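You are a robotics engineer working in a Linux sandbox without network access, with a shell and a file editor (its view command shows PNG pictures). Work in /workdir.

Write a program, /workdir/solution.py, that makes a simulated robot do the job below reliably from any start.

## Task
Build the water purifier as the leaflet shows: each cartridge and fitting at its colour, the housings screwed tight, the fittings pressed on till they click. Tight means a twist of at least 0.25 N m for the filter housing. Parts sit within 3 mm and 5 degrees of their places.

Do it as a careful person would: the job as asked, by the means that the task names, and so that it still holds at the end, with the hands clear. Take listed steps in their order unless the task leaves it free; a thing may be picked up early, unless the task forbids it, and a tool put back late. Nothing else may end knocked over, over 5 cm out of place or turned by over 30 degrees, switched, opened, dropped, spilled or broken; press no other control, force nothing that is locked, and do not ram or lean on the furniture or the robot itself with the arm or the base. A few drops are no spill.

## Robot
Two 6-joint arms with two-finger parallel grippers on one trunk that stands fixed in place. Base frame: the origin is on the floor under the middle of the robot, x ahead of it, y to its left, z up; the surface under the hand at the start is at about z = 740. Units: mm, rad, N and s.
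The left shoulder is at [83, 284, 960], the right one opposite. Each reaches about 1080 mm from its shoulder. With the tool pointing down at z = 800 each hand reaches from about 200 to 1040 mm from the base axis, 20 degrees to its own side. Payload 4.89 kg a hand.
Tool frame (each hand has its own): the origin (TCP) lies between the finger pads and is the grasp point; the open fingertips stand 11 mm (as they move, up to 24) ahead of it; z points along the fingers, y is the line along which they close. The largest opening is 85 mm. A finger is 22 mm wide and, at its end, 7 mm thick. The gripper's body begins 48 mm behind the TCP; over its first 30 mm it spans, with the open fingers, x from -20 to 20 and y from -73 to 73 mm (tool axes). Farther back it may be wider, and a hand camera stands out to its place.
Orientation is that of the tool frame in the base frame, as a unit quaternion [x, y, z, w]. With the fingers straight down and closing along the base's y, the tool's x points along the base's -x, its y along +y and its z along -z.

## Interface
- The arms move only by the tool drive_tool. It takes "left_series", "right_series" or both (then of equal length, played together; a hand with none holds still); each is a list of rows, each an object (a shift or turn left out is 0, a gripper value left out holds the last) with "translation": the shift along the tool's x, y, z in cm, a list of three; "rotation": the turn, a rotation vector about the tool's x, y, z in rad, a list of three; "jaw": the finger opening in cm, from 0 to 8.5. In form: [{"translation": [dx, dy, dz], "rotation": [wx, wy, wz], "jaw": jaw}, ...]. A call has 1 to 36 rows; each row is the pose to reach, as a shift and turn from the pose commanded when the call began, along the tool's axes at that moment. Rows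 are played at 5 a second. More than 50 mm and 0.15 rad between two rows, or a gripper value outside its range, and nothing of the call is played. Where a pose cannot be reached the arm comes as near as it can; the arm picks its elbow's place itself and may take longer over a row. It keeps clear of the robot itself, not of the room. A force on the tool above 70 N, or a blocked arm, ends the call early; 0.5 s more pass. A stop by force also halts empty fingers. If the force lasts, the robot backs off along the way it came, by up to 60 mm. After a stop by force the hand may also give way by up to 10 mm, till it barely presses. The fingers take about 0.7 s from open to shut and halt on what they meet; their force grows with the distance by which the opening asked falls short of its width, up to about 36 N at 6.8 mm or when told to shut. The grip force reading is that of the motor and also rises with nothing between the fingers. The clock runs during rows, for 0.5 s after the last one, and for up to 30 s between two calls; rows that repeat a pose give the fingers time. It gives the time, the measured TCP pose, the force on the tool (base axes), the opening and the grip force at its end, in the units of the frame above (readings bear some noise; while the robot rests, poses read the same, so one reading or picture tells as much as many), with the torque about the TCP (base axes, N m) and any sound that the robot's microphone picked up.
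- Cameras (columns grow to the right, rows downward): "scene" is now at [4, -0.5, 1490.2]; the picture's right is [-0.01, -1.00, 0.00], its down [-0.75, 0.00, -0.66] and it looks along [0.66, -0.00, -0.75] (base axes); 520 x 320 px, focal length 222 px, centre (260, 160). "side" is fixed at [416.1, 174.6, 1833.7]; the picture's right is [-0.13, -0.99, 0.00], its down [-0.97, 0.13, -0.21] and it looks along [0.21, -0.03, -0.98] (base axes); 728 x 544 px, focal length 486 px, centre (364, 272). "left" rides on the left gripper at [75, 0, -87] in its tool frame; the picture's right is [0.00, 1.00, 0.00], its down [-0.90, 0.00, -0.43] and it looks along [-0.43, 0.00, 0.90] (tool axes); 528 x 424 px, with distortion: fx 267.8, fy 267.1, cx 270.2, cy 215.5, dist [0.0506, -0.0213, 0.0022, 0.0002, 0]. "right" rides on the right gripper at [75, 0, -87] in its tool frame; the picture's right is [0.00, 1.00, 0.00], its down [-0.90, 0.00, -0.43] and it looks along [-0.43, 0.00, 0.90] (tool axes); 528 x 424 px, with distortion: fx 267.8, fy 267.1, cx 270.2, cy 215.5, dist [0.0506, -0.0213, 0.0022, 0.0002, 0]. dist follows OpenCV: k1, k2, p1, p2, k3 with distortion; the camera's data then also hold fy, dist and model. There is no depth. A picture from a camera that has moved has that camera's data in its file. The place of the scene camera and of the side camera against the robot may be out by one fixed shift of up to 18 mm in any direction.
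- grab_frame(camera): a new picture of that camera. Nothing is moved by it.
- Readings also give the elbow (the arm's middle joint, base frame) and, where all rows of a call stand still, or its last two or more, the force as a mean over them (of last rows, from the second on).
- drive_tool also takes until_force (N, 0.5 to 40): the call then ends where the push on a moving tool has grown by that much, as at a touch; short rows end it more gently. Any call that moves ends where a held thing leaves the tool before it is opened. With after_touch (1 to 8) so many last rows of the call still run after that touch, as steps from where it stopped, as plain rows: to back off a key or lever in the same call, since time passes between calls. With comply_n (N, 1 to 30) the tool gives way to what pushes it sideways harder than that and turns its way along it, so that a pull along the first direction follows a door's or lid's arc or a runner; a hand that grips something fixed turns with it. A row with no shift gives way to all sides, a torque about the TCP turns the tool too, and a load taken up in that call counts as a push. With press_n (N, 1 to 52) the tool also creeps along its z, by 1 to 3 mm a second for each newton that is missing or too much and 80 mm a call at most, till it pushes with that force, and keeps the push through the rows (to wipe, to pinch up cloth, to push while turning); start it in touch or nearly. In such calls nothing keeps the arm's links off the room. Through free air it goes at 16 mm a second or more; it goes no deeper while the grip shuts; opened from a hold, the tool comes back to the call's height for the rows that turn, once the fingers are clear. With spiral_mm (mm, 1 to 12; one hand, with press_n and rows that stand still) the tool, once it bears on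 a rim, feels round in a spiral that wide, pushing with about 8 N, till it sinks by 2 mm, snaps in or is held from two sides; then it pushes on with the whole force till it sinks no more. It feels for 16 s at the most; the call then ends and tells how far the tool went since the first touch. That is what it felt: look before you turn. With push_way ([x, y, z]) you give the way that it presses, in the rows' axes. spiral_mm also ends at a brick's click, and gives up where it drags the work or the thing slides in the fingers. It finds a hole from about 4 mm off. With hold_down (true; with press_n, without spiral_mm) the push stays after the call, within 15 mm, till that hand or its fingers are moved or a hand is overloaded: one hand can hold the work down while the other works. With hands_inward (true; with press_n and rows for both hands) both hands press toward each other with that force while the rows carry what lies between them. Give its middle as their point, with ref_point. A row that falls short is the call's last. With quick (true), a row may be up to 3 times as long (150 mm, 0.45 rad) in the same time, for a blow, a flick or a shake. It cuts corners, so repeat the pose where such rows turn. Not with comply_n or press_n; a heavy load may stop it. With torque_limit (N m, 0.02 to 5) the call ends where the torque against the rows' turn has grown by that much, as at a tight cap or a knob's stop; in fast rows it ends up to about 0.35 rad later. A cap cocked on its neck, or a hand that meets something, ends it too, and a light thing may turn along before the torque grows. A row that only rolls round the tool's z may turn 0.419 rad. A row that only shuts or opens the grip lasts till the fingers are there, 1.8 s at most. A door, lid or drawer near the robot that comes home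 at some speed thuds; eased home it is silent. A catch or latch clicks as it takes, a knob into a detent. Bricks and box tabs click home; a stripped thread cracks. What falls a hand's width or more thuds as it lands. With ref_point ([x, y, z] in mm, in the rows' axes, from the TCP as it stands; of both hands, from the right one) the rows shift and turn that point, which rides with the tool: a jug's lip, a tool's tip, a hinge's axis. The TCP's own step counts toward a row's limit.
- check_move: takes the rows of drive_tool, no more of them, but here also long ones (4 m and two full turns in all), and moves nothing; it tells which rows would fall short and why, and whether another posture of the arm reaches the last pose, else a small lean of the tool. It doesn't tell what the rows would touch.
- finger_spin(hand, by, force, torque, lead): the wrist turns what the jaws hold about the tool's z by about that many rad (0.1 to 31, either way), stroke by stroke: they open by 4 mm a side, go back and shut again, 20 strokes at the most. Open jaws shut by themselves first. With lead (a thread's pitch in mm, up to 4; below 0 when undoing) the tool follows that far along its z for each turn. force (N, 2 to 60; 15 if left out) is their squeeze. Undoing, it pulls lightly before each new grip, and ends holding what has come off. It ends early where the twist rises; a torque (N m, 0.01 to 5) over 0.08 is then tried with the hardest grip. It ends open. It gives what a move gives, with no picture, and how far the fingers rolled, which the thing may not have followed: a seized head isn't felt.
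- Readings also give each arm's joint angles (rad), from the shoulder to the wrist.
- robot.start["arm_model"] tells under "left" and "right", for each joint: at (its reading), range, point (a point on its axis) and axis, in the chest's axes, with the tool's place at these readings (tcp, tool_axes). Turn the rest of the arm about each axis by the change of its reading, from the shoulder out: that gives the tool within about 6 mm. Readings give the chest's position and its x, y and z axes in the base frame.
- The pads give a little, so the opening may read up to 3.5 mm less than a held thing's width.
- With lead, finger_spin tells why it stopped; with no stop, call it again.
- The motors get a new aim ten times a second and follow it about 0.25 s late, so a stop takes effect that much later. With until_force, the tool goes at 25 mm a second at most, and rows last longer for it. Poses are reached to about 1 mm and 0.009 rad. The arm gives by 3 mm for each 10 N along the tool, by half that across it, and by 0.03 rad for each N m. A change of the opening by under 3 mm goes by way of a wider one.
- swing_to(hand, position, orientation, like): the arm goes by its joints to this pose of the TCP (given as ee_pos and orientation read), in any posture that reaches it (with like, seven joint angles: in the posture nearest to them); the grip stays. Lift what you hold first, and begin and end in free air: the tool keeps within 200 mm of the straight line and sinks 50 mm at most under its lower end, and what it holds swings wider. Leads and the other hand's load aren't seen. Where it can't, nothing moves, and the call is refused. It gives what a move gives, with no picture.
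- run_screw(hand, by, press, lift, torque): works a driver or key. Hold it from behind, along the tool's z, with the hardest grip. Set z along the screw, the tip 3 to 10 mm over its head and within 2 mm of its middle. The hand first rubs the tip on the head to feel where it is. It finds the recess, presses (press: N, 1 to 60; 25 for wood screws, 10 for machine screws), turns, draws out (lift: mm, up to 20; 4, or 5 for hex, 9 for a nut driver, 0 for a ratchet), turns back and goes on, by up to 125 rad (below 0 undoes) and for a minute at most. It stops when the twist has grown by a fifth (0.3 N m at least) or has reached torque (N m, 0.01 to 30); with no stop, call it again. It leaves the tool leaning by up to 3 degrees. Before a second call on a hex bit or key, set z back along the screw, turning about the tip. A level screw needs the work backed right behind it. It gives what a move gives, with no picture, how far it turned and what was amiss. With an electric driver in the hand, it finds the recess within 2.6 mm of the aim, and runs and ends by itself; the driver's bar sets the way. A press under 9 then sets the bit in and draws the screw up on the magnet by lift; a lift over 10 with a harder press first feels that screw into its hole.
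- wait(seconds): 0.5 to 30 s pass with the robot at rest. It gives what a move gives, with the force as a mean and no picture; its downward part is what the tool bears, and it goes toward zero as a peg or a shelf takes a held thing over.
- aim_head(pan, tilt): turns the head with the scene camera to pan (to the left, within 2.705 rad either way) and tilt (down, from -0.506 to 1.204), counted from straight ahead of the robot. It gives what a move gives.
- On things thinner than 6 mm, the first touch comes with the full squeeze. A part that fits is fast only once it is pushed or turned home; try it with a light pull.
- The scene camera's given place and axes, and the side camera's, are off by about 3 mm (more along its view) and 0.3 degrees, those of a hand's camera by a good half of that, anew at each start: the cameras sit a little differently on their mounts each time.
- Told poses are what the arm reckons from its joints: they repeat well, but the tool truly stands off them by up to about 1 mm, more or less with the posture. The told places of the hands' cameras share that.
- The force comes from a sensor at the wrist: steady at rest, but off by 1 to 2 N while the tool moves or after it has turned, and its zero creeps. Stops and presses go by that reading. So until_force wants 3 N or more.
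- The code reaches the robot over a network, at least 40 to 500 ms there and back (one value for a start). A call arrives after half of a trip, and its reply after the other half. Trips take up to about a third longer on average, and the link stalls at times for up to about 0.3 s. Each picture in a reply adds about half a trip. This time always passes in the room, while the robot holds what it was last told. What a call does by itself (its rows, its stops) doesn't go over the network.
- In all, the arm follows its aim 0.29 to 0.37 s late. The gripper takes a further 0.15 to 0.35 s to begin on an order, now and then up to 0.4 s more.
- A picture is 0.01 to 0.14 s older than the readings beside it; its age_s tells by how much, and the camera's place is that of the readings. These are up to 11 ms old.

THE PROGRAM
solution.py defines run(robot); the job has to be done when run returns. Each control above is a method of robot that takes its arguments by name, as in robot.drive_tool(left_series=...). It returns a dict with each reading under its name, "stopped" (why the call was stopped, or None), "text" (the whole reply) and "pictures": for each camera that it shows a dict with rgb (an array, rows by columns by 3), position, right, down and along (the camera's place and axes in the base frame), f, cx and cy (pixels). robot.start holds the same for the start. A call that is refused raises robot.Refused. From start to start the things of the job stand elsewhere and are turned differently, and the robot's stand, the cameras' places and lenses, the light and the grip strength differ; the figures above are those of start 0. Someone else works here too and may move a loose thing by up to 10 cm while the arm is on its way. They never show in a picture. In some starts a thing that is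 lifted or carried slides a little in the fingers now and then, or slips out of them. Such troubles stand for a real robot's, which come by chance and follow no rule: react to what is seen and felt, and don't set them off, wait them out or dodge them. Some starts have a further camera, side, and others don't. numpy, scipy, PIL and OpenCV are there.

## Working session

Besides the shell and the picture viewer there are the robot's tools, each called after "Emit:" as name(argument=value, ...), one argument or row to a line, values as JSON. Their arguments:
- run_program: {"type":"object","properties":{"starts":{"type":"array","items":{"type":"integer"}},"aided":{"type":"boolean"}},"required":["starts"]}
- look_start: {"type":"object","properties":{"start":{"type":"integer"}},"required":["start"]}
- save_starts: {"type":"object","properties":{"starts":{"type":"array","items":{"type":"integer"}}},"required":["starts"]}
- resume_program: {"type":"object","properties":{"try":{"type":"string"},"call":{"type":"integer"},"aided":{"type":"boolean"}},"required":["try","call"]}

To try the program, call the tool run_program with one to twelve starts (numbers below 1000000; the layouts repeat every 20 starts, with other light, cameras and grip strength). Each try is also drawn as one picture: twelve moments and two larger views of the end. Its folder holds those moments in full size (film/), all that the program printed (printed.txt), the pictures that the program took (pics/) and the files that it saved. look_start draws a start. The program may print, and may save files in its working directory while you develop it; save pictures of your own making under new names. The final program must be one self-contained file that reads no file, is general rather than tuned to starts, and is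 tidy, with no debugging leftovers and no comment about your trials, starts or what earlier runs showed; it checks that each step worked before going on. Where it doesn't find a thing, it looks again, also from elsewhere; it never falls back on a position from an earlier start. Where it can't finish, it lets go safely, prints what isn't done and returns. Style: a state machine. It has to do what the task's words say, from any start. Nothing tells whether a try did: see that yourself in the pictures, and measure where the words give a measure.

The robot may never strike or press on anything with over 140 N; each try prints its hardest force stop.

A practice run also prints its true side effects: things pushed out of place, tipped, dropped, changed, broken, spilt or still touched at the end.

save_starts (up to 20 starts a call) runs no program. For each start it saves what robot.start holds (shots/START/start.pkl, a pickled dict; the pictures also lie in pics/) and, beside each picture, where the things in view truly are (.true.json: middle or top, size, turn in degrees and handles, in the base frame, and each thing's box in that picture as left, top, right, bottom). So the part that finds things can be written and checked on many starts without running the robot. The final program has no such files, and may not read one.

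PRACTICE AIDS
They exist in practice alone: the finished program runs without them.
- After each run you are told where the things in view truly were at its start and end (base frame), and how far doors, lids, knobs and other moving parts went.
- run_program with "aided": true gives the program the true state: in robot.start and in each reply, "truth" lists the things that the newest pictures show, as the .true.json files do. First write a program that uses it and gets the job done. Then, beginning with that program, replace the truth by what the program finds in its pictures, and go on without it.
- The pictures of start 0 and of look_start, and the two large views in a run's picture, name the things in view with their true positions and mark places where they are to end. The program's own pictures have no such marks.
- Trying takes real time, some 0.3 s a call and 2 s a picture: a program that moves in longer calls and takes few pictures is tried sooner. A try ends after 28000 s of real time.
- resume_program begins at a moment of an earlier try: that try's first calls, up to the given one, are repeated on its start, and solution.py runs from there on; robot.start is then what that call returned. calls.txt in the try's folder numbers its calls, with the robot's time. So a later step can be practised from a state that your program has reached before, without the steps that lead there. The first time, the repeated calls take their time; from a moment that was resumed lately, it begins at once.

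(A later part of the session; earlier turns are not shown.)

```bash
cd /workdir && cat src/30_view.py src/35_find.py
```

```text
# ------------------------------------------------------------------ pictures and fitting

def straightened(picture):
    """A picture's pixels without the lens's distortion, the mask of those that exist, and its lens."""
    lens = np.array([[picture["f"], 0, picture["cx"]], [0, picture.get("fy", picture["f"]), picture["cy"]], [0, 0, 1]])
    rgb = picture["rgb"].astype(np.float32)
    maps = cv2.initUndistortRectifyMap(lens, np.array(picture.get("dist", np.zeros(5))), None, lens,
                                       rgb.shape[1::-1], cv2.CV_32FC1)
    exists = cv2.remap(np.ones(rgb.shape[:2], np.uint8), *maps, cv2.INTER_NEAREST)
    return cv2.remap(rgb, *maps, cv2.INTER_CUBIC, borderMode=cv2.BORDER_REPLICATE), exists, lens


def grown(mask, by):
    return cv2.dilate(mask, np.ones((2 * by + 1, 2 * by + 1), np.uint8), borderValue=1)


class View:
    """A hand camera's picture.  Once balanced, its colours are such that the table is about (1, 1, 1)."""

    def __init__(self, picture, tool, opening, mount):
        rgb, exists, self.lens = straightened(picture)
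        self.rgb = cv2.GaussianBlur(rgb, (0, 0), 0.7)
        self.tool = tool
        self.remount(mount)
        fingers = self.cover([apply(tool, piece) for piece in finger_pieces(opening)])
        self.free = 1 - grown(fingers | (1 - exists), 3)
        self.hue = self.saturation = self.light = None

    def remount(self, mount):
        pose = self.tool @ mount
        self.eye, self.matrix = pose[:3, 3], self.lens @ inverse(pose)[:3]

    def taken_from(self, tool):
        """The view as it would be from another pose, which holds true of what rides with the hand."""
        view = copy.copy(self)
        view.eye, view.matrix = apply(tool @ inverse(self.tool), self.eye), self.matrix @ self.tool @ inverse(tool)
        view.tool = tool
        return view

    def balance(self, white):
        self.rgb /= white.astype(np.float32)
        logs = np.log(self.rgb.clip(0) + 0.04)
        reds, blues = logs[..., 0] - logs[..., 1], logs[..., 2] - logs[..., 1]
        self.hue, self.saturation = np.degrees(np.arctan2(blues, reds)), np.hypot(reds, blues)
        self.light = self.rgb.mean(-1)

    def project(self, points):
        q = apply(self.matrix, points)
        return q[..., :2] / np.maximum(q[..., 2:], 1)

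    def sample(self, image, pixels):
        flat = pixels.reshape(-1, 2).astype(np.float32)
        grid = np.resize(flat, (len(flat) // 1024 + 1, 1024, 2))
        values = cv2.remap(image, grid, None, cv2.INTER_LINEAR)
        return values.reshape(-1, *image.shape[2:])[:len(flat)].reshape(pixels.shape[:-1] + image.shape[2:])

    def shows(self, points):
        return self.sample(self.free, self.project(points)) > 0

    def cover(self, pieces):
        mask = np.zeros(self.rgb.shape[:2], np.uint8)
        for piece in pieces:
            corners = np.round(np.clip(self.project(piece), -3000, 3000) * 8).astype(np.int32)
            cv2.fillConvexPoly(mask, cv2.convexHull(corners), 1, shift=3)
        return mask

    def normals(self, rows):
        """The pixels of edge rows and their outward normals in the picture."""
        pixels = self.project(rows[:, :3])
        along = self.project(rows[:, :3] + 0.2 * rows[:, 3:6]) - pixels
        normals = unit(np.stack([along[:, 1], -along[:, 0]], 1))
        out = self.project(rows[:, :3] + 0.2 * rows[:, 6:9]) - pixels
        return pixels, normals * np.where((normals * out).sum(1) < 0, -1, 1)[:, None]


def table_white(views, table):
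    """The commonest colour on the table top, which is the table's own grey."""
    points = np.mgrid[500:1100:10, -650:650:10, table:table + 1].reshape(3, -1).T
    pixels = np.vstack([view.sample(view.rgb, view.project(points))[view.shows(points)] for view in views])
    chroma = np.log(pixels.clip(1))
    chroma -= chroma.mean(1, keepdims=True)
    mode = np.median(chroma, 0)
    for share in (50, 40, 30, 30):
        apart = np.linalg.norm(chroma - mode, axis=1)
        alike = apart <= np.percentile(apart, share)
        mode = np.median(chroma[alike], 0)
    return np.exp(mode) * np.median(pixels[alike])


@dataclass
class Match:
    """A body's edge points beside the edges that a view shows for them."""
    view: View
    points: np.ndarray
    normals: np.ndarray
    found: np.ndarray
    weights: np.ndarray

    def errors(self, pose):
        return ((self.view.project(apply(pose, self.points)) - self.found) * self.normals).sum(1)


def contrast(step, tints):
    """How well colour steps from inside to outside suit their tints."""
    grey = step.mean(-1, keepdims=True)
    untinted = np.sqrt(grey[..., 0] ** 2 + 2 * ((step - grey) ** 2).sum(-1))
    return np.where(tints.any(-1), (step * tints).sum(-1), untinted)


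def hidden_by(things, points, eye):
    sight = points + np.arange(2, 260, 6)[:, None, None] * unit(eye - points)
    hidden = np.zeros(len(points), bool)
    for thing in things:
        hidden |= thing.distance(sight, 2).min(0) < 1
    return hidden


def match_edges(view, body, pose, reach, others=(), masked=True):
    rows = body.edges(apply(inverse(pose), view.eye))
    if masked:
        points = apply(pose, rows[:, :3])
        rows = rows[view.shows(points) & ~hidden_by(others, points, view.eye)]
    pixels, normals = view.normals(moved_edges(pose, rows))
    offsets = np.arange(-reach - 1.5, reach + 1.6, 0.5)
    line = pixels[:, None] + offsets[:, None] * normals[:, None]
    aside = normals[:, None, ::-1] * (1, -1)
    colours = view.sample(view.rgb, np.array([line - aside, line, line + aside])).mean(0)
    response = contrast(colours[:, :-4] - colours[:, 4:], rows[:, None, 9:])
    offsets, middle = offsets[3:-3], response[:, 1:-1]
    peaks = np.where((middle >= response[:, :-2]) & (middle >= response[:, 2:]), middle, 0)
    best = (peaks / (1 + (offsets / reach) ** 2)).argmax(1)
    index = np.arange(len(rows))
    before, top, after = (response[index, best + k] for k in range(3))
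    where = offsets[best] + np.clip(0.25 * (after - before) / np.maximum(2 * top - before - after, 1e-6), -0.5, 0.5)
    weights = np.clip((peaks[index, best] - 0.025) / 0.06, 0, 1)
    return Match(view, rows[:, :3], normals, pixels + where[:, None] * normals, weights)


def robust_step(errors_of, weights, spread, stiffness, strayed):
    """One Gauss-Newton solution that discounts outliers and is held near zero by a stiffness."""
    count = len(stiffness)
    errors = errors_of(np.zeros(count))
    slopes = np.stack([(errors_of(1e-3 * e) - errors) / 1e-3 for e in np.eye(count)], 1)
    step = np.zeros(count)
    for _ in range(6):
        weighted = slopes.T * weights / (1 + ((errors + slopes @ step) / spread) ** 2)
        step = -np.linalg.solve(weighted @ slopes + np.diag(stiffness), weighted @ errors + stiffness * strayed)
    return step


def freedom(shifts=(), turns=()):
    """The ways in which a fit may move a body: a step of 1 is 1 mm or 1 degree."""
    return np.array([[*v, 0, 0, 0] for v in shifts] + [[0, 0, 0, *deg(v)] for v in turns])


def fit(body, pose, views, ways, reaches=(6, 4, 2.5, 2), others=()):
    """Moves a body onto its edges in the views; gives the pose and the share of edges found there."""
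    pivot = apply(pose, body.middle)
    total = np.zeros(len(ways))

    def pose_at(amounts):
        move = amounts @ ways
        return shift(pivot + move[:3]) @ turn(move[3:]) @ shift(-pivot) @ pose

    for reach in reaches:
        matches = [match_edges(view, body, pose_at(total), reach, others) for view in views]
        weights = np.concatenate([m.weights for m in matches])
        if len(weights) < 12:
            return pose, 0.0

        def errors_of(step):
            return np.concatenate([m.errors(pose_at(total + step)) for m in matches])

        total = total + robust_step(errors_of, weights, reach / 4, np.full(len(ways), 0.02), total)
    return pose_at(total), float(np.mean(weights * np.exp(-0.5 * errors_of(0) ** 2)))


def calibrate(views, base):
    """Finds how a camera sits on its hand from views of the base and of the fingertips."""
    def arrange(amounts):
        mount = shift(amounts[:3]) @ CAMERA_MOUNT @ turn(deg(amounts[3:6]))
        for view in views:
            view.remount(mount)
        return mount, shift(amounts[6:9]) @ base @ turn(deg(amounts[9]) * Z)

    total = np.zeros(10)
    stiffness = np.array([0.3] * 3 + [30] * 3 + [0.001, 0.001, 10, 0.001])
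    for reach in (9, 6, 4, 2, 2):
        pose = arrange(total)[1]
        on_base = [match_edges(view, BASE.body, pose, reach) for view in views]
        on_pads = [match_edges(view, PADS, view.tool, reach, masked=False) for view in views]
        weights = np.concatenate([m.weights for m in on_base + on_pads])

        def errors_of(step):
            pose = arrange(total + step)[1]
            return np.concatenate([m.errors(pose) for m in on_base] + [m.errors(m.view.tool) for m in on_pads])

        total = total + robust_step(errors_of, weights, reach / 4, stiffness, total)
    return *arrange(total), float(np.mean(weights * np.exp(-0.5 * errors_of(0) ** 2)))



# ------------------------------------------------------------------ finding things

WORK_AREA = ((260, -850), (1150, 850))
PRESENT = 0.35


class Search:
    """Lays views over each other, level by level, on a grid over a stretch of the table."""

    def __init__(self, views, low, high, cell, known=()):
        self.views, self.low, self.cell = views, np.array(low, float), cell
        self.size = tuple(np.ceil((np.array(high) - low) / cell).astype(int))
        self.points = np.dstack([*(self.low[:, None, None] + cell * np.indices(self.size)), np.zeros(self.size)])
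        self.open = [view.free.astype(np.float32) for view in views]
        self.colours, self.levels = {}, {}
        for thing in known:
            self.leave_out(thing)

    def leave_out(self, thing):
        for view, unexplained in zip(self.views, self.open):
            unexplained[grown(view.cover(thing.pieces()), 2) > 0] = 0
        self.levels.clear()

    def level(self, colour, z):
        """For each cell at height z, how much the views agree that it has the colour."""
        z = 3 * round(z / 3)
        if colour not in self.colours:
            self.colours[colour] = [colour(view).astype(np.float32) for view in self.views]
        if (colour, z) not in self.levels:
            cells = np.array([[0, self.cell, self.low[0]], [self.cell, 0, self.low[1]], [0, 0, z], [0, 0, 1]])
            sums = sum(cv2.warpPerspective(cv2.merge([likeness * unexplained, unexplained]), view.matrix @ cells,
                                           self.size[::-1], flags=cv2.INTER_LINEAR | cv2.WARP_INVERSE_MAP)
                       for view, likeness, unexplained in zip(self.views, self.colours[colour], self.open))
            self.levels[colour, z] = sums[..., 0] / (sums[..., 1] + 0.3)
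        return self.levels[colour, z]

    def scores(self, kind, pose):
        """How well the kind's spots suit the views when the pose is shifted to each cell."""
        total = np.zeros(self.size, np.float32)
        for colour, points, weight in kind.spots:
            for point in apply(pose, points):
                steps = np.round(point[:2] / self.cell).astype(int)
                here, there = ([slice(max(0, k), max(0, n + min(0, k))) for k, n in zip(way * steps, self.size)]
                               for way in (-1, 1))
                total[tuple(here)] += np.float32(weight / len(points)) * self.level(colour, point[2])[tuple(there)]
        return total

    def guesses(self, kind, rest, count, allowed=True):
        """The best allowed cells and headings for a thing that rests in this way, with their scores."""
        spread = max(np.linalg.norm(apply(rest, points)[:, :2], axis=1).max() for _, points, _ in kind.spots)
        step = min(30, 100 * self.cell / spread) if has_heading(kind, rest) else 360
        poses = [turn(deg(angle) * Z) @ rest for angle in np.arange(-kind.sweep, kind.sweep, step)]
        best, which = np.full(self.size, -1, np.float32), np.zeros(self.size, int)
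        for k, pose in enumerate(poses):
            scores = self.scores(kind, pose)
            which[scores > best] = k
            best = np.maximum(best, scores)
        best *= allowed
        for _ in range(count):
            cell = np.unravel_index(best.argmax(), self.size)
            yield best[cell], shift(self.points[cell]) @ poses[which[cell]]
            cv2.circle(best, (int(cell[1]), int(cell[0])), int(max(spread, 20) / self.cell), -1, -1)


def has_heading(kind, pose):
    return not kind.round or bool(abs(pose[2, 2]) < 0.95)


def variants(kind, pose):
    """A guessed pose, and the turns of it that colour alone cannot tell from it."""
    step = 360
    if has_heading(kind, pose):
        step = 90 if kind.body.extent < 30 else 180 if kind is HOUSING else 360
    middle = apply(pose, kind.body.middle)
    return [shift(middle) @ turn(deg(angle) * Z) @ shift(-middle) @ pose for angle in range(0, 360, step)]


def measure(kind, pose, views, others, reaches=(5, 3, 2)):
    """Fits a resting thing to the nearest views that show it."""
    if kind in KIT:
        views = [view for view in views if view.shows(apply(pose, kind.body.points[::7])).mean() > 0.4]
        views = sorted(views, key=lambda view: np.linalg.norm(view.eye - pose[:3, 3]))[:4]
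    if not views:
        return pose, 0.0
    return fit(kind.body, pose, views, level_ways(kind, pose), reaches, others)


def level_ways(kind, pose):
    return freedom([X, Y], [Z] * has_heading(kind, pose))


def all_ways(kind, pose):
    return freedom([X, Y, Z], pose[:3, :3].T[:2 if kind.round else 3])


def refit(body, pose, views, likely, unlikely, others=()):
    """Fits a body close to where it is expected.  A wider fit counts only where it is clearly better."""
    best = fit(body, pose, views, likely, (4, 2.5, 2), others)
    for ways, margin in ((likely, 0.05), (unlikely, 0.15)):
        wider = fit(body, best[0], views, ways, (9, 6, 4, 2.5, 2), others) if len(ways) and best[1] < 1 - margin else best
        best = wider if wider[1] > best[1] + margin else best
    return best


def with_heading(kind, pose, views):
    """A standing gauge's heading shows only in its red needle, which rests at -135 degrees."""
    views = [view for view in views if view.shows(apply(pose, hoops(12, kind.body.height))).all()]
    if kind is not GAUGE or pose[2, 2] < 0.95 or not views:
        return pose
    view = min(views, key=lambda view: np.linalg.norm(view.eye - pose[:3, 3]))
    centred = fit(kind.body, pose, [view], freedom([X, Y]), (3, 2))[0]
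    dial = apply(centred, [hoops(radius, kind.body.height, count=360) for radius in range(4, 12)])
    redness = view.sample(view.rgb, view.project(dial)).mean(0) @ (1, -1, -1)
    needle = sum(np.roll(redness, k) for k in range(-6, 7)).argmax()
    return pose @ turn(deg(needle + 135) * Z)


class Assembly:
    """The base and all that is mounted on it, to be fitted as one body."""
    middle = BASE.body.middle

    def __init__(self, pose, things):
        self.things = [Thing(thing.kind, inverse(pose) @ thing.pose) for thing in things]

    def edges(self, eye):
        seen = []
        for thing in self.things:
            rows = moved_edges(thing.pose, thing.kind.body.edges(apply(inverse(thing.pose), eye)))
            seen.append(rows[~hidden_by([other for other in self.things[1:] if other is not thing], rows[:, :3], eye)])
        return np.vstack(seen)


def sits_at(pose, seat):
    return apart(pose, seat) < 3 and angle_between(pose[:3, 2], seat[:3, 2]) < deg(5)


class Scene:
    """What stands where on the table."""

    def __init__(self):
        self.level = 740.0
        self.table = None
        self.things = []

    def all(self, kind):
        return [thing for thing in self.things if thing.kind is kind]

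    def loose(self, kind):
        return [thing for thing in self.all(kind) if not thing.mounted]

    def besides(self, *things):
        return [thing for thing in self.things if thing not in things]

    def margin(self, points):
        """How far points are inside the table's edges."""
        local = apply(inverse(self.table), points)
        return np.minimum(local[..., 0], TABLE_HALF_WIDTH - abs(local[..., 1]))

    def from_wall(self, points):
        """A wall may stand just beyond the table's left end."""
        return TABLE_HALF_WIDTH + 30 - apply(inverse(self.table), points)[..., 1]

    def on_tray(self, points, inside):
        return np.any([(abs(apply(inverse(tray.pose), points)[..., :2]) < TRAY_HALF - inside).all(-1)
                       for tray in self.all(TRAY)], axis=0)

    def floor(self, points):
        return self.level + TRAY_FLOOR * self.on_tray(points, 3)

    def settled(self, kind, pose):
        """The pose, lowered or raised till the part rests on the table or on a tray."""
        floor = self.floor(apply(pose, kind.body.middle))
        return shift(0, 0, floor - apply(pose, kind.body.points)[:, 2].min()) @ pose

    def furniture(self, kind, search, others):
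        """The pose of a large thing, or None."""
        fits = [measure(kind, pose, search.views, others, (8, 4, 2))
                for score, pose in search.guesses(kind, shift(0, 0, self.level), 2) if score > 0.3]
        pose, quality = max(fits, key=lambda entry: entry[1], default=(None, 0))
        return pose if quality > 0.3 else None

    def furnish(self, search):
        """Finds the table, the base, the leaflet and the trays; tells whether all were found."""
        self.things.clear()
        self.table = self.furniture(TABLE, search, ())
        for kind in (BASE, LEAFLET, TRAY, TRAY):
            pose = self.furniture(kind, search, self.things)
            if pose is not None:
                self.things.append(Thing(kind, pose))
                search.leave_out(self.things[-1])
        return self.table is not None and len(self.things) == 4

    def stock(self, views):
        """Finds all loose parts afresh."""
        self.things = [thing for thing in self.things if thing.mounted or thing.kind not in KIT]
        search = Search(views, *WORK_AREA, 3, [thing for thing in self.things if thing.kind is not TRAY])
        for kind, count in KIT.items():
            for _ in range(count - len(self.all(kind))):
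                self.discover(kind, search)

    def readings(self, kind, search, rests):
        """The poses that a part may have by the search's views, each with its merit and its quality."""
        guesses = []
        for rest, raised in rests:
            propped = raised or kind is SPOUT and rest[2, 2] > 0.95
            allowed = self.on_tray(search.points, 25) if propped else self.margin(search.points) > 0
            start = shift(0, 0, self.level + max(raised, 2)) @ rest
            for score, pose in search.guesses(kind, start, 8 if kind is SPOUT else 3, allowed):
                guesses.append((score, pose if raised else self.settled(kind, pose)))
        enough = 0.6 * max([0.4] + [score for score, _ in guesses])
        for score, pose in guesses:
            for start in variants(kind, pose) if score >= enough else ():
                fitted, quality = measure(kind, start, search.views, self.things)
                yield quality + 0.5 * score + 0.1 * (pose[2, 2] > 0.95), quality, fitted

    def discover(self, kind, search, report=None):
        """Adds the part of this kind that the search shows best, if it shows one."""
        for tray in self.all(TRAY) if kind is SPOUT else ():
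            search.leave_out(tray)
        standing, *tipped = [(rest, 0) for rest in kind.resting()]
        found = list(self.readings(kind, search, [standing] + [(np.eye(4), RAIL_TOP)] * (kind is RING)))
        if kind.body.extent < 30 or all(quality < 0.5 for _, quality, _ in found):
            found += self.readings(kind, search, tipped)
        if report is not None:
            report.extend(sorted(found, key=lambda entry: -entry[0]))
        _, quality, pose = max(found, key=lambda entry: entry[0], default=(0, 0, None))
        if quality < PRESENT:
            return None
        self.things.append(Thing(kind, with_heading(kind, pose, search.views)))
        search.leave_out(self.things[-1])
        return self.things[-1]

    def confirm(self, thing, views):
        """Measures a loose part anew; tells whether it is still there in the last of the views."""
        kind, others = thing.kind, self.besides(thing)
        unlikely = all_ways(kind, thing.pose) if len(views) > 1 else ()
        pose, quality = refit(kind.body, thing.pose, views, level_ways(kind, thing.pose), unlikely, others)
        there = min(quality, fit(kind.body, pose, views[-1:], level_ways(kind, pose), (2,), others)[1]) > PRESENT
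        if there:
            thing.pose = with_heading(kind, pose, views)
        return there

    def seek(self, kind, views, around, reach):
        known = [thing for thing in self.things if thing.kind is not TRAY]
        return self.discover(kind, Search(views, around[:2] - reach, around[:2] + reach, 3, known))

    def review(self, view, target):
        """Follows up the loose parts near the target that the view shows plainly."""
        for thing in self.besides(target):
            if thing.kind in KIT and not thing.mounted and apart(thing.pose, target.pose) < 220:
                points = apply(thing.pose, thing.kind.body.points[::5])
                plain = (view.shows(points) & ~hidden_by(self.besides(thing), points, view.eye)).mean() > 0.85
                if plain and measure(thing.kind, thing.pose, [view], self.besides(thing))[1] < 0.25:
                    self.things.remove(thing)
                    if not self.seek(thing.kind, [view], thing.middle, 130):
                        self.things.append(thing)

    @property
    def base(self):
        return self.all(BASE)[0]

    @property
    def built(self):
        return [self.base] + [thing for thing in self.things if thing.mounted]

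    def move_base(self, pose):
        move = pose @ inverse(self.base.pose)
        for thing in self.built:
            thing.pose = move @ thing.pose

    def confirm_base(self, views):
        """Measures the base anew, with all that is mounted on it; tells whether it is still there."""
        pose = self.base.pose
        pose, quality = refit(Assembly(pose, self.built), pose, views, level_ways(BASE, pose), (), self.besides(*self.built))
        if quality > PRESENT:
            self.move_base(pose)
        return quality > PRESENT

    def seek_base(self, views):
        around = self.base.middle[:2]
        pose = self.furniture(BASE, Search(views, around - 320, around + 320, 5), ())
        if pose is not None:
            self.move_base(pose)
        return pose is not None

    def confirm_seat(self, thing, seat, views):
        """Tells whether the views show the part at the seat, and if so takes its measured pose."""
        kind = thing.kind
        pose, quality = refit(kind.body, seat, views, level_ways(kind, seat), all_ways(kind, seat), self.besides(thing))
        sits = quality > PRESENT and sits_at(pose, seat)
        if sits:
            thing.pose = pose
        return sits
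```

```bash
cd /workdir && cat src/40_hand.py src/50_plan.py
```

```text
# ------------------------------------------------------------------ moving a hand

HOMES = {"left": (430, 330, 1100), "right": (450, -450, 1100)}
MOST_ROWS = 36
STEP, TWIST, FAST_ROLL = 46.0, 0.14, 0.38


class Trouble(Exception):
    """Something did not go as planned."""


class Hand:
    """One arm with its gripper and its camera."""

    def __init__(self, robot, name):
        self.robot, self.name, self.reply = robot, name, robot.start
        self.arm = Arm(np.add(robot.start["chest position"], robot.start["arm_model"][name]["point"][0]))
        self.home = placed(FINGERS_DOWN, HOMES[name])
        self.mount, self.white = CAMERA_MOUNT, None

    def reading(self, key):
        return np.array(self.reply[f"{self.name}_{key}"])

    @property
    def tool(self):
        return placed(turn(Rotation.from_quat(self.reading("orientation")).as_rotvec()), self.reading("ee_pos"))

    @property
    def opening(self):
        return float(self.reading("width").clip(0, WIDEST))

    @property
    def roll(self):
        return float(self.arm.roll(self.tool))

    @property
    def torque(self):
        return float(self.reading("wrist_torque")[2])

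    @property
    def parked(self):
        return apart(self.tool, self.home) < 10

    def distance_when_parked(self, points):
        """The distance of points from an upright post that holds the parked hand and its wrist."""
        offsets = points - self.home[:3, 3] - (-30, 0, 90)
        return np.sqrt(offsets[..., 0] ** 2 + offsets[..., 1] ** 2 + np.minimum(offsets[..., 2], 0) ** 2) - 130

    def heard_click(self):
        return any(sound in str(self.reply.get("heard")) for sound in ("snap", "click"))

    def look(self):
        picture = self.robot.grab_frame(camera=self.name)["pictures"][self.name]
        view = View(picture, self.tool, self.opening, self.mount)
        if self.white is not None:
            view.balance(self.white)
        return view

    def rows(self, tools):
        moves = inverse(self.tool) @ np.array(tools)
        return [{"translation": (move[:3, 3] / 10).tolist(), "rotation": rotvec_of(move).tolist()} for move in moves]

    def play(self, rows, **options):
        """Plays the rows of one call; tells whether it was stopped."""
        self.reply = self.robot.drive_tool(**{f"{self.name}_series": rows}, **options)
        return bool(self.reply["stopped"])

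    def follow(self, tools, **options):
        """Goes through any number of poses, turning by under half a turn a call; tells whether it was stopped."""
        while tools:
            rows = self.rows(tools[:MOST_ROWS])
            rows = list(itertools.takewhile(lambda row: np.linalg.norm(row["rotation"]) < 2.95, rows))
            if self.play(rows, **options):
                return True
            tools = tools[len(rows):]
        return False

    def travel(self, corners, step=STEP):
        """Goes from corner to corner through free air, pausing for a row at each."""
        for way in (corners, corners[-1:]):
            lines = [self.arm.line(start, end, step, TWIST) + [end] for start, end in zip([self.tool, *way], way)]
            if self.follow(sum(lines, [])):
                raise Trouble(self.reply["stopped"])
            if apart(self.tool, way[-1]) < 4 and np.linalg.norm(rotvec_of(inverse(self.tool) @ way[-1])) < 0.05:
                return
        raise Trouble("the arm fell short of its aim")

    def feel(self, start, end, force):
        """Goes slowly from the start to the end, or till it touches; tells whether it touched."""
        tools = self.arm.line(start, end, max(2.5, apart(start, end) / 30), TWIST)
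        return self.follow(self.arm.line(self.tool, start, 4, TWIST / 2) + tools, until_force=force)

    def spiral(self):
        """Feels round for the way straight down."""
        self.play([{"translation": [0, 0, 0]}] * 6, press_n=10, spiral_mm=4, push_way=(-self.tool[2, :3]).tolist())

    def grip(self, opening):
        if abs(opening - self.opening) > 2:
            self.play([{"jaw": float(np.clip(opening, 0, WIDEST)) / 10}])

    def twist(self, angle, step=FAST_ROLL, lead=0.0, **options):
        """Turns the tool about its z, along a thread of the given lead; tells whether it was stopped."""
        angles = np.linspace(0, angle, int(abs(angle) / step) + 2)[1:MOST_ROWS + 1].tolist()
        rows = [{"translation": [0, 0, lead * a / (2 * np.pi) / 10], "rotation": [0, 0, a]} for a in angles]
        return abs(angle) > 0.02 and self.play(rows, **options)


def travel_together(hands, goals):
    """Brings both hands straight to poses with the fingers down."""
    lines = [hand.arm.line(hand.tool, goal, STEP, TWIST) for hand, goal in zip(hands, goals)]
    count = max(map(len, lines)) + 1
    series = {f"{hand.name}_series": hand.rows(line + line[-1:] * (count - len(line)))
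              for hand, line in zip(hands, lines)}
    reply = hands[0].robot.drive_tool(**series)
    for hand in hands:
        hand.reply = reply


# ------------------------------------------------------------------ planning

ROOMY = 12.0
TIGHT = 2.0
LIFT = 35.0
PLAY = 12.0


@dataclass(eq=False)
class Hold:
    """A way to hold a part: the tool's pose in the part's frame, and how far it backs off to be clear."""
    width: float
    pose: np.ndarray
    back: float
    cost: float
    family: int

    @property
    def opening(self):
        return self.width + PLAY

    def backed(self, tool, share=1.0):
        return tool @ shift(0, 0, -share * self.back)


@functools.lru_cache(None)
def holds_of(kind):
    """All holds in which the hand clears the part itself.  Those of one family suit the same seat."""
    holds = []
    tilts = {way * tilt for way in (-1, 1) for tilt in (0, 10, 20, 30, 45, 60, 90, 120, 135, 150, 180)}
    for family, (grip, tilt) in enumerate(itertools.product(kind.grips, sorted(tilts))):
        tip = tip_ahead(grip.width)
        for angle in grip.headings:
            pose = (shift(grip.point) @ turn(deg(angle) * Z) @ turn(deg(tilt) * Y) @ FINGERS_DOWN
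                    @ shift(0, 0, grip.beyond - tip))
            back = tip - apply(inverse(pose), kind.body.points)[:, 2].min() + 22
            hold = Hold(grip.width, pose, back, grip.cost, 360 * family + angle * kind.keyed)
            balls = carried(np.array([hold.backed(pose, share) for share in np.linspace(0, 1, 8)]),
                            hand_balls(hold.opening))
            if (kind.body.distance(balls[..., :3]) - balls[..., 3]).min() > 4:
                holds.append(hold)
    return holds


@dataclass
class Plan:
    """A hand takes a thing by a hold and brings it to a goal, which is its seat or a free spot."""
    cost: float
    hand: "Hand"
    thing: Thing
    hold: Hold
    goal: np.ndarray
    mounts: bool = True

    @property
    def grasp(self):
        return self.thing.pose @ self.hold.pose


def cheapest(plans):
    return min((plan for plan in plans if plan and np.isfinite(plan.cost)), key=lambda plan: plan.cost, default=None)


class Planner:
    """Chooses holds, spots and ways that keep a hand clear of the scene and of the other hand.
    It shuns the tool poses at which something went wrong."""

    def __init__(self, scene, hands):
        self.scene, self.hands = scene, hands
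        self.shunned = []

    def room(self, hand, tools, of_hand, skip, enough):
        """How far the hand stays from everything at each pose, counted up to `enough`."""
        balls = hand.arm.balls(tools, of_hand)
        points, radii = balls[..., :3], balls[..., 3]
        low, high = points.reshape(-1, 3).min(0), points.reshape(-1, 3).max(0)
        gaps = np.minimum(radii + enough, self.scene.from_wall(points))
        for thing in self.scene.besides(skip):
            if np.linalg.norm(thing.middle - thing.middle.clip(low, high)) < thing.kind.body.extent + 60 + enough:
                level = points[..., 2] - radii - enough < thing.top
                gaps[level] = thing.distance(points[level], gaps[level])
        for other in self.hands:
            if other is not hand:
                gaps = np.minimum(gaps, other.distance_when_parked(points))
        grounded = points[..., 2] - 1.15 * radii - self.scene.level < TRAY_FLOOR
        grounded[grounded] = (points[..., 2] - 1.15 * radii)[grounded] < self.scene.floor(points[grounded])
        return np.where(grounded, 0, gaps - radii).min(-1)

    def costs(self, thing, pose, rise):
        """What it costs each hand, by each hold, to take or leave the thing at a pose and to raise it there."""
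        holds = holds_of(thing.kind)
        tools = pose @ np.array([hold.pose for hold in holds])
        lean = np.degrees(np.arccos(np.clip(-tools[:, 2, 2], -1, 1)))
        moves = [-share * np.array([[hold.back] for hold in holds]) * tools[:, :3, 2] for share in (0, 0.3, 0.6, 1)]
        sweeps = np.repeat(tools[:, None], 6, 1)
        sweeps[..., :3, 3] += np.stack(np.broadcast_arrays(*moves, rise / 2 * Z, rise * Z), 1)
        costs = np.array([hand.arm.strain(sweeps).max(1) for hand in self.hands])
        costs += lean / 12 + [hold.cost for hold in holds]
        for other in self.shunned:
            near = np.linalg.norm(tools[:, :3, 3] - other[:3, 3], axis=1) < 25
            costs += 3 * near * ramp((tools[:, :3, :3] * other[:3, :3]).sum((1, 2)), 2.5, 3)
        costs[:, (lean > 62) | (abs(tools[:, 2, 1]) > 0.25)] = np.inf
        openings = np.array([hold.opening for hold in holds])
        for (k, hand), opening in itertools.product(enumerate(self.hands), set(openings)):
            fair = np.isfinite(costs[k]) & (openings == opening)
            if fair.any():
                room = self.room(hand, sweeps[fair], hand_balls(opening), thing, ROOMY).min(1)
                costs[k, fair] += np.where(room > TIGHT, 4 * ramp(room, ROOMY, TIGHT) ** 2, np.inf)
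        return costs

    def pairing(self, thing, taking, goal, leaving):
        """The best plan by the costs of taking the thing and of leaving it at the goal."""
        holds = holds_of(thing.kind)
        poses, families = np.array([hold.pose for hold in holds]), np.array([hold.family for hold in holds])
        alike = np.eye(len(holds)) if has_heading(thing.kind, goal) else families[:, None] == families
        first, second = np.nonzero(alike)
        plans = []
        for k, hand in enumerate(self.hands):
            now, then, last = (hand.arm.roll(tools) for tools in (hand.tool, thing.pose @ poses, goal @ poses))
            costs = taking[k, first] + leaving[k, second] + 0.3 * hand.parked
            costs += 0.15 * (abs(then[first] - now) + abs(last[second] - then[first]))
            hold, seated = holds[first[costs.argmin()]], holds[second[costs.argmin()]]
            plans.append(Plan(costs.min(), hand, thing, hold, goal @ seated.pose @ inverse(hold.pose)))
        return cheapest(plans)

    def free_spots(self, thing, near, count=5):
        """Places on the bare table with room round them, the handiest first."""
        points = np.mgrid[400:900:12, -500:500:12, self.scene.level:self.scene.level + 1].reshape(3, -1).T
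        room = np.minimum(self.scene.margin(points) - 15, 90) * ~self.scene.on_tray(points, 0)
        for other in self.scene.besides(thing):
            room = other.distance(points + 10 * Z, room)
        costs = np.linalg.norm(points - near, axis=1) - 4 * room
        costs[room < thing.kind.body.half[:2].max() + 12] = np.inf
        while count and np.isfinite(costs.min()):
            spot, count = points[costs.argmin()], count - 1
            costs[np.linalg.norm(points - spot, axis=1) < 90] = np.inf
            yield spot

    def stopovers(self, thing, taking, near, rests):
        """Plans that leave the thing at a free spot, resting in one of the given ways."""
        for spot, rest in itertools.product(self.free_spots(thing, near), rests):
            for angle in range(0, 360, 45 if thing.kind.keyed or has_heading(thing.kind, rest) else 360):
                goal = shift(spot) @ turn(deg(angle) * Z) @ rest
                points = apply(goal, thing.kind.body.points)
                if min(other.distance(points, 10).min() for other in self.scene.besides(thing)) > 8:
                    plan = self.pairing(thing, taking, goal, self.costs(thing, goal, LIFT))
                    if plan:
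                        yield replace(plan, mounts=False)

    def mounting(self, things, seat, hover):
        """The best next move that brings one of the things to the seat, or nearer to it."""
        leaving = self.costs(things[0], seat, hover)
        takings = {thing: self.costs(thing, thing.pose, LIFT) for thing in things}

        def direct(thing, taking):
            heading_unknown = thing.kind.keyed and thing.kind.round and not thing.upright
            return None if heading_unknown else self.pairing(thing, taking, seat, leaving)

        def detours(thing):
            standing, *tipped = thing.kind.resting()
            rests = [rest for rest in tipped if rest[2, 2] > -0.5] if thing.pose[2, 2] < -0.5 else [standing]
            for plan in self.stopovers(thing, takings[thing], (thing.middle + seat[:3, 3]) / 2, rests):
                taking = self.costs(thing, plan.goal, LIFT)
                onward = self.pairing(replace(thing, pose=plan.goal), taking, seat, leaving)
                regrasp = np.inf if rests[0] is standing else taking.min() + 10
                yield replace(plan, cost=plan.cost + (onward.cost if onward else regrasp) + 4)

        best = cheapest(direct(thing, takings[thing]) for thing in things)
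        if best and best.cost < 9:
            return best
        free = [thing for thing in things if np.isfinite(takings[thing].min())]
        return cheapest([best, *itertools.chain(*map(detours, free))]) or self.clearing(things)

    def clearing(self, things):
        """A plan that takes away the nearest loose part that stands in the way of one of the things."""
        def gap(other):
            return min(other.distance(thing.middle[None], 100)[0] for thing in things if thing is not other)

        neighbours = [other for other in self.scene.besides(*things) if other.kind in KIT and not other.mounted]
        for other in sorted((other for other in neighbours if gap(other) < 90), key=gap):
            taking = self.costs(other, other.pose, LIFT)
            plan = cheapest(self.stopovers(other, taking, other.middle, [np.eye(4)] * (other.kind is not SPOUT)))
            if plan:
                return plan
        return None

    def viewpoint(self, plan):
        """A clear pose above the grasp, and beside it if there is room, for a second angle on the part."""
        before = plan.hold.backed(plan.grasp)
        above = shift(0, 0, max(self.scene.level + 180 - before[2, 3], 40)) @ before
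        tools = np.array([plan.hand.arm.within_reach(above @ shift(0, side, 0)) for side in (45, -45, 0)])
        return tools[self.room(plan.hand, tools, hand_balls(plan.hold.opening), None, 25).round().argmax()]

    def spin(self, hand, tool, hold, thing):
        """The longest range of the last joint through which the hand can turn on the spot."""
        rolls = np.linspace(-2.9, 2.9, 59)
        tools = hand.arm.rolled(tool[:3, 3], tool[:3, 2], rolls)
        room = self.room(hand, tools, hand_balls(hold.opening), thing, ROOMY)
        clear = np.isfinite(hand.arm.strain(tools)) & (room > TIGHT)
        runs = [[roll for roll, _ in run] for free, run in itertools.groupby(zip(rolls, clear), lambda e: e[1]) if free]
        longest = max(runs, key=len, default=[0])
        return longest[0], longest[-1]

    def screwing(self, thing, seat):
        """A plan that takes a seated housing from straight above, at the start of the longest stroke."""
        hold = min(holds_of(thing.kind), key=lambda hold: hold.pose[2, 2])
        tool, plans = seat @ hold.pose, []
        for hand in self.hands:
            low, high = self.spin(hand, tool, hold, thing)
            start = hand.arm.rolled(tool[:3, 3], tool[:3, 2], np.array(high))
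            cost = hand.arm.strain(hold.backed(start, 0.7)) + 0.5 * hand.parked + low - high
            plans.append(Plan(cost if high - low > 0.6 else np.inf, hand, thing, hold, start @ inverse(hold.pose)))
        return cheapest(plans)

    def route(self, hand, goal, of_hand, skip):
        """The corners of the shortest clear way to the goal: straight, or up, across and down again."""
        start, best, least = hand.tool, None, np.inf
        for level in np.arange(min(start[2, 3], goal[2, 3]), 1200, 30):
            raised = [hand.arm.within_reach(shift(0, 0, level - end[2, 3]) @ end)
                      for end in (start, goal) if level > end[2, 3] + 5]
            corners = [start, *raised, goal]
            tools = np.array(sum((hand.arm.line(a, b, 10, 0.07) for a, b in zip(corners, corners[1:])), [start]))
            if len(tools) > least:
                break
            room = self.room(hand, tools, of_hand, skip, 25)
            passable = room[-1] > -2 and room.min() > min(TIGHT, room[0] - 1, room[-1] - 1)
            cost = len(tools) + (((25 - room) / 5) ** 2).sum() + 30 * np.isinf(hand.arm.strain(tools[2:-1])).sum()
            if passable and cost < least:
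                best, least = corners[1:], cost
        return best
```

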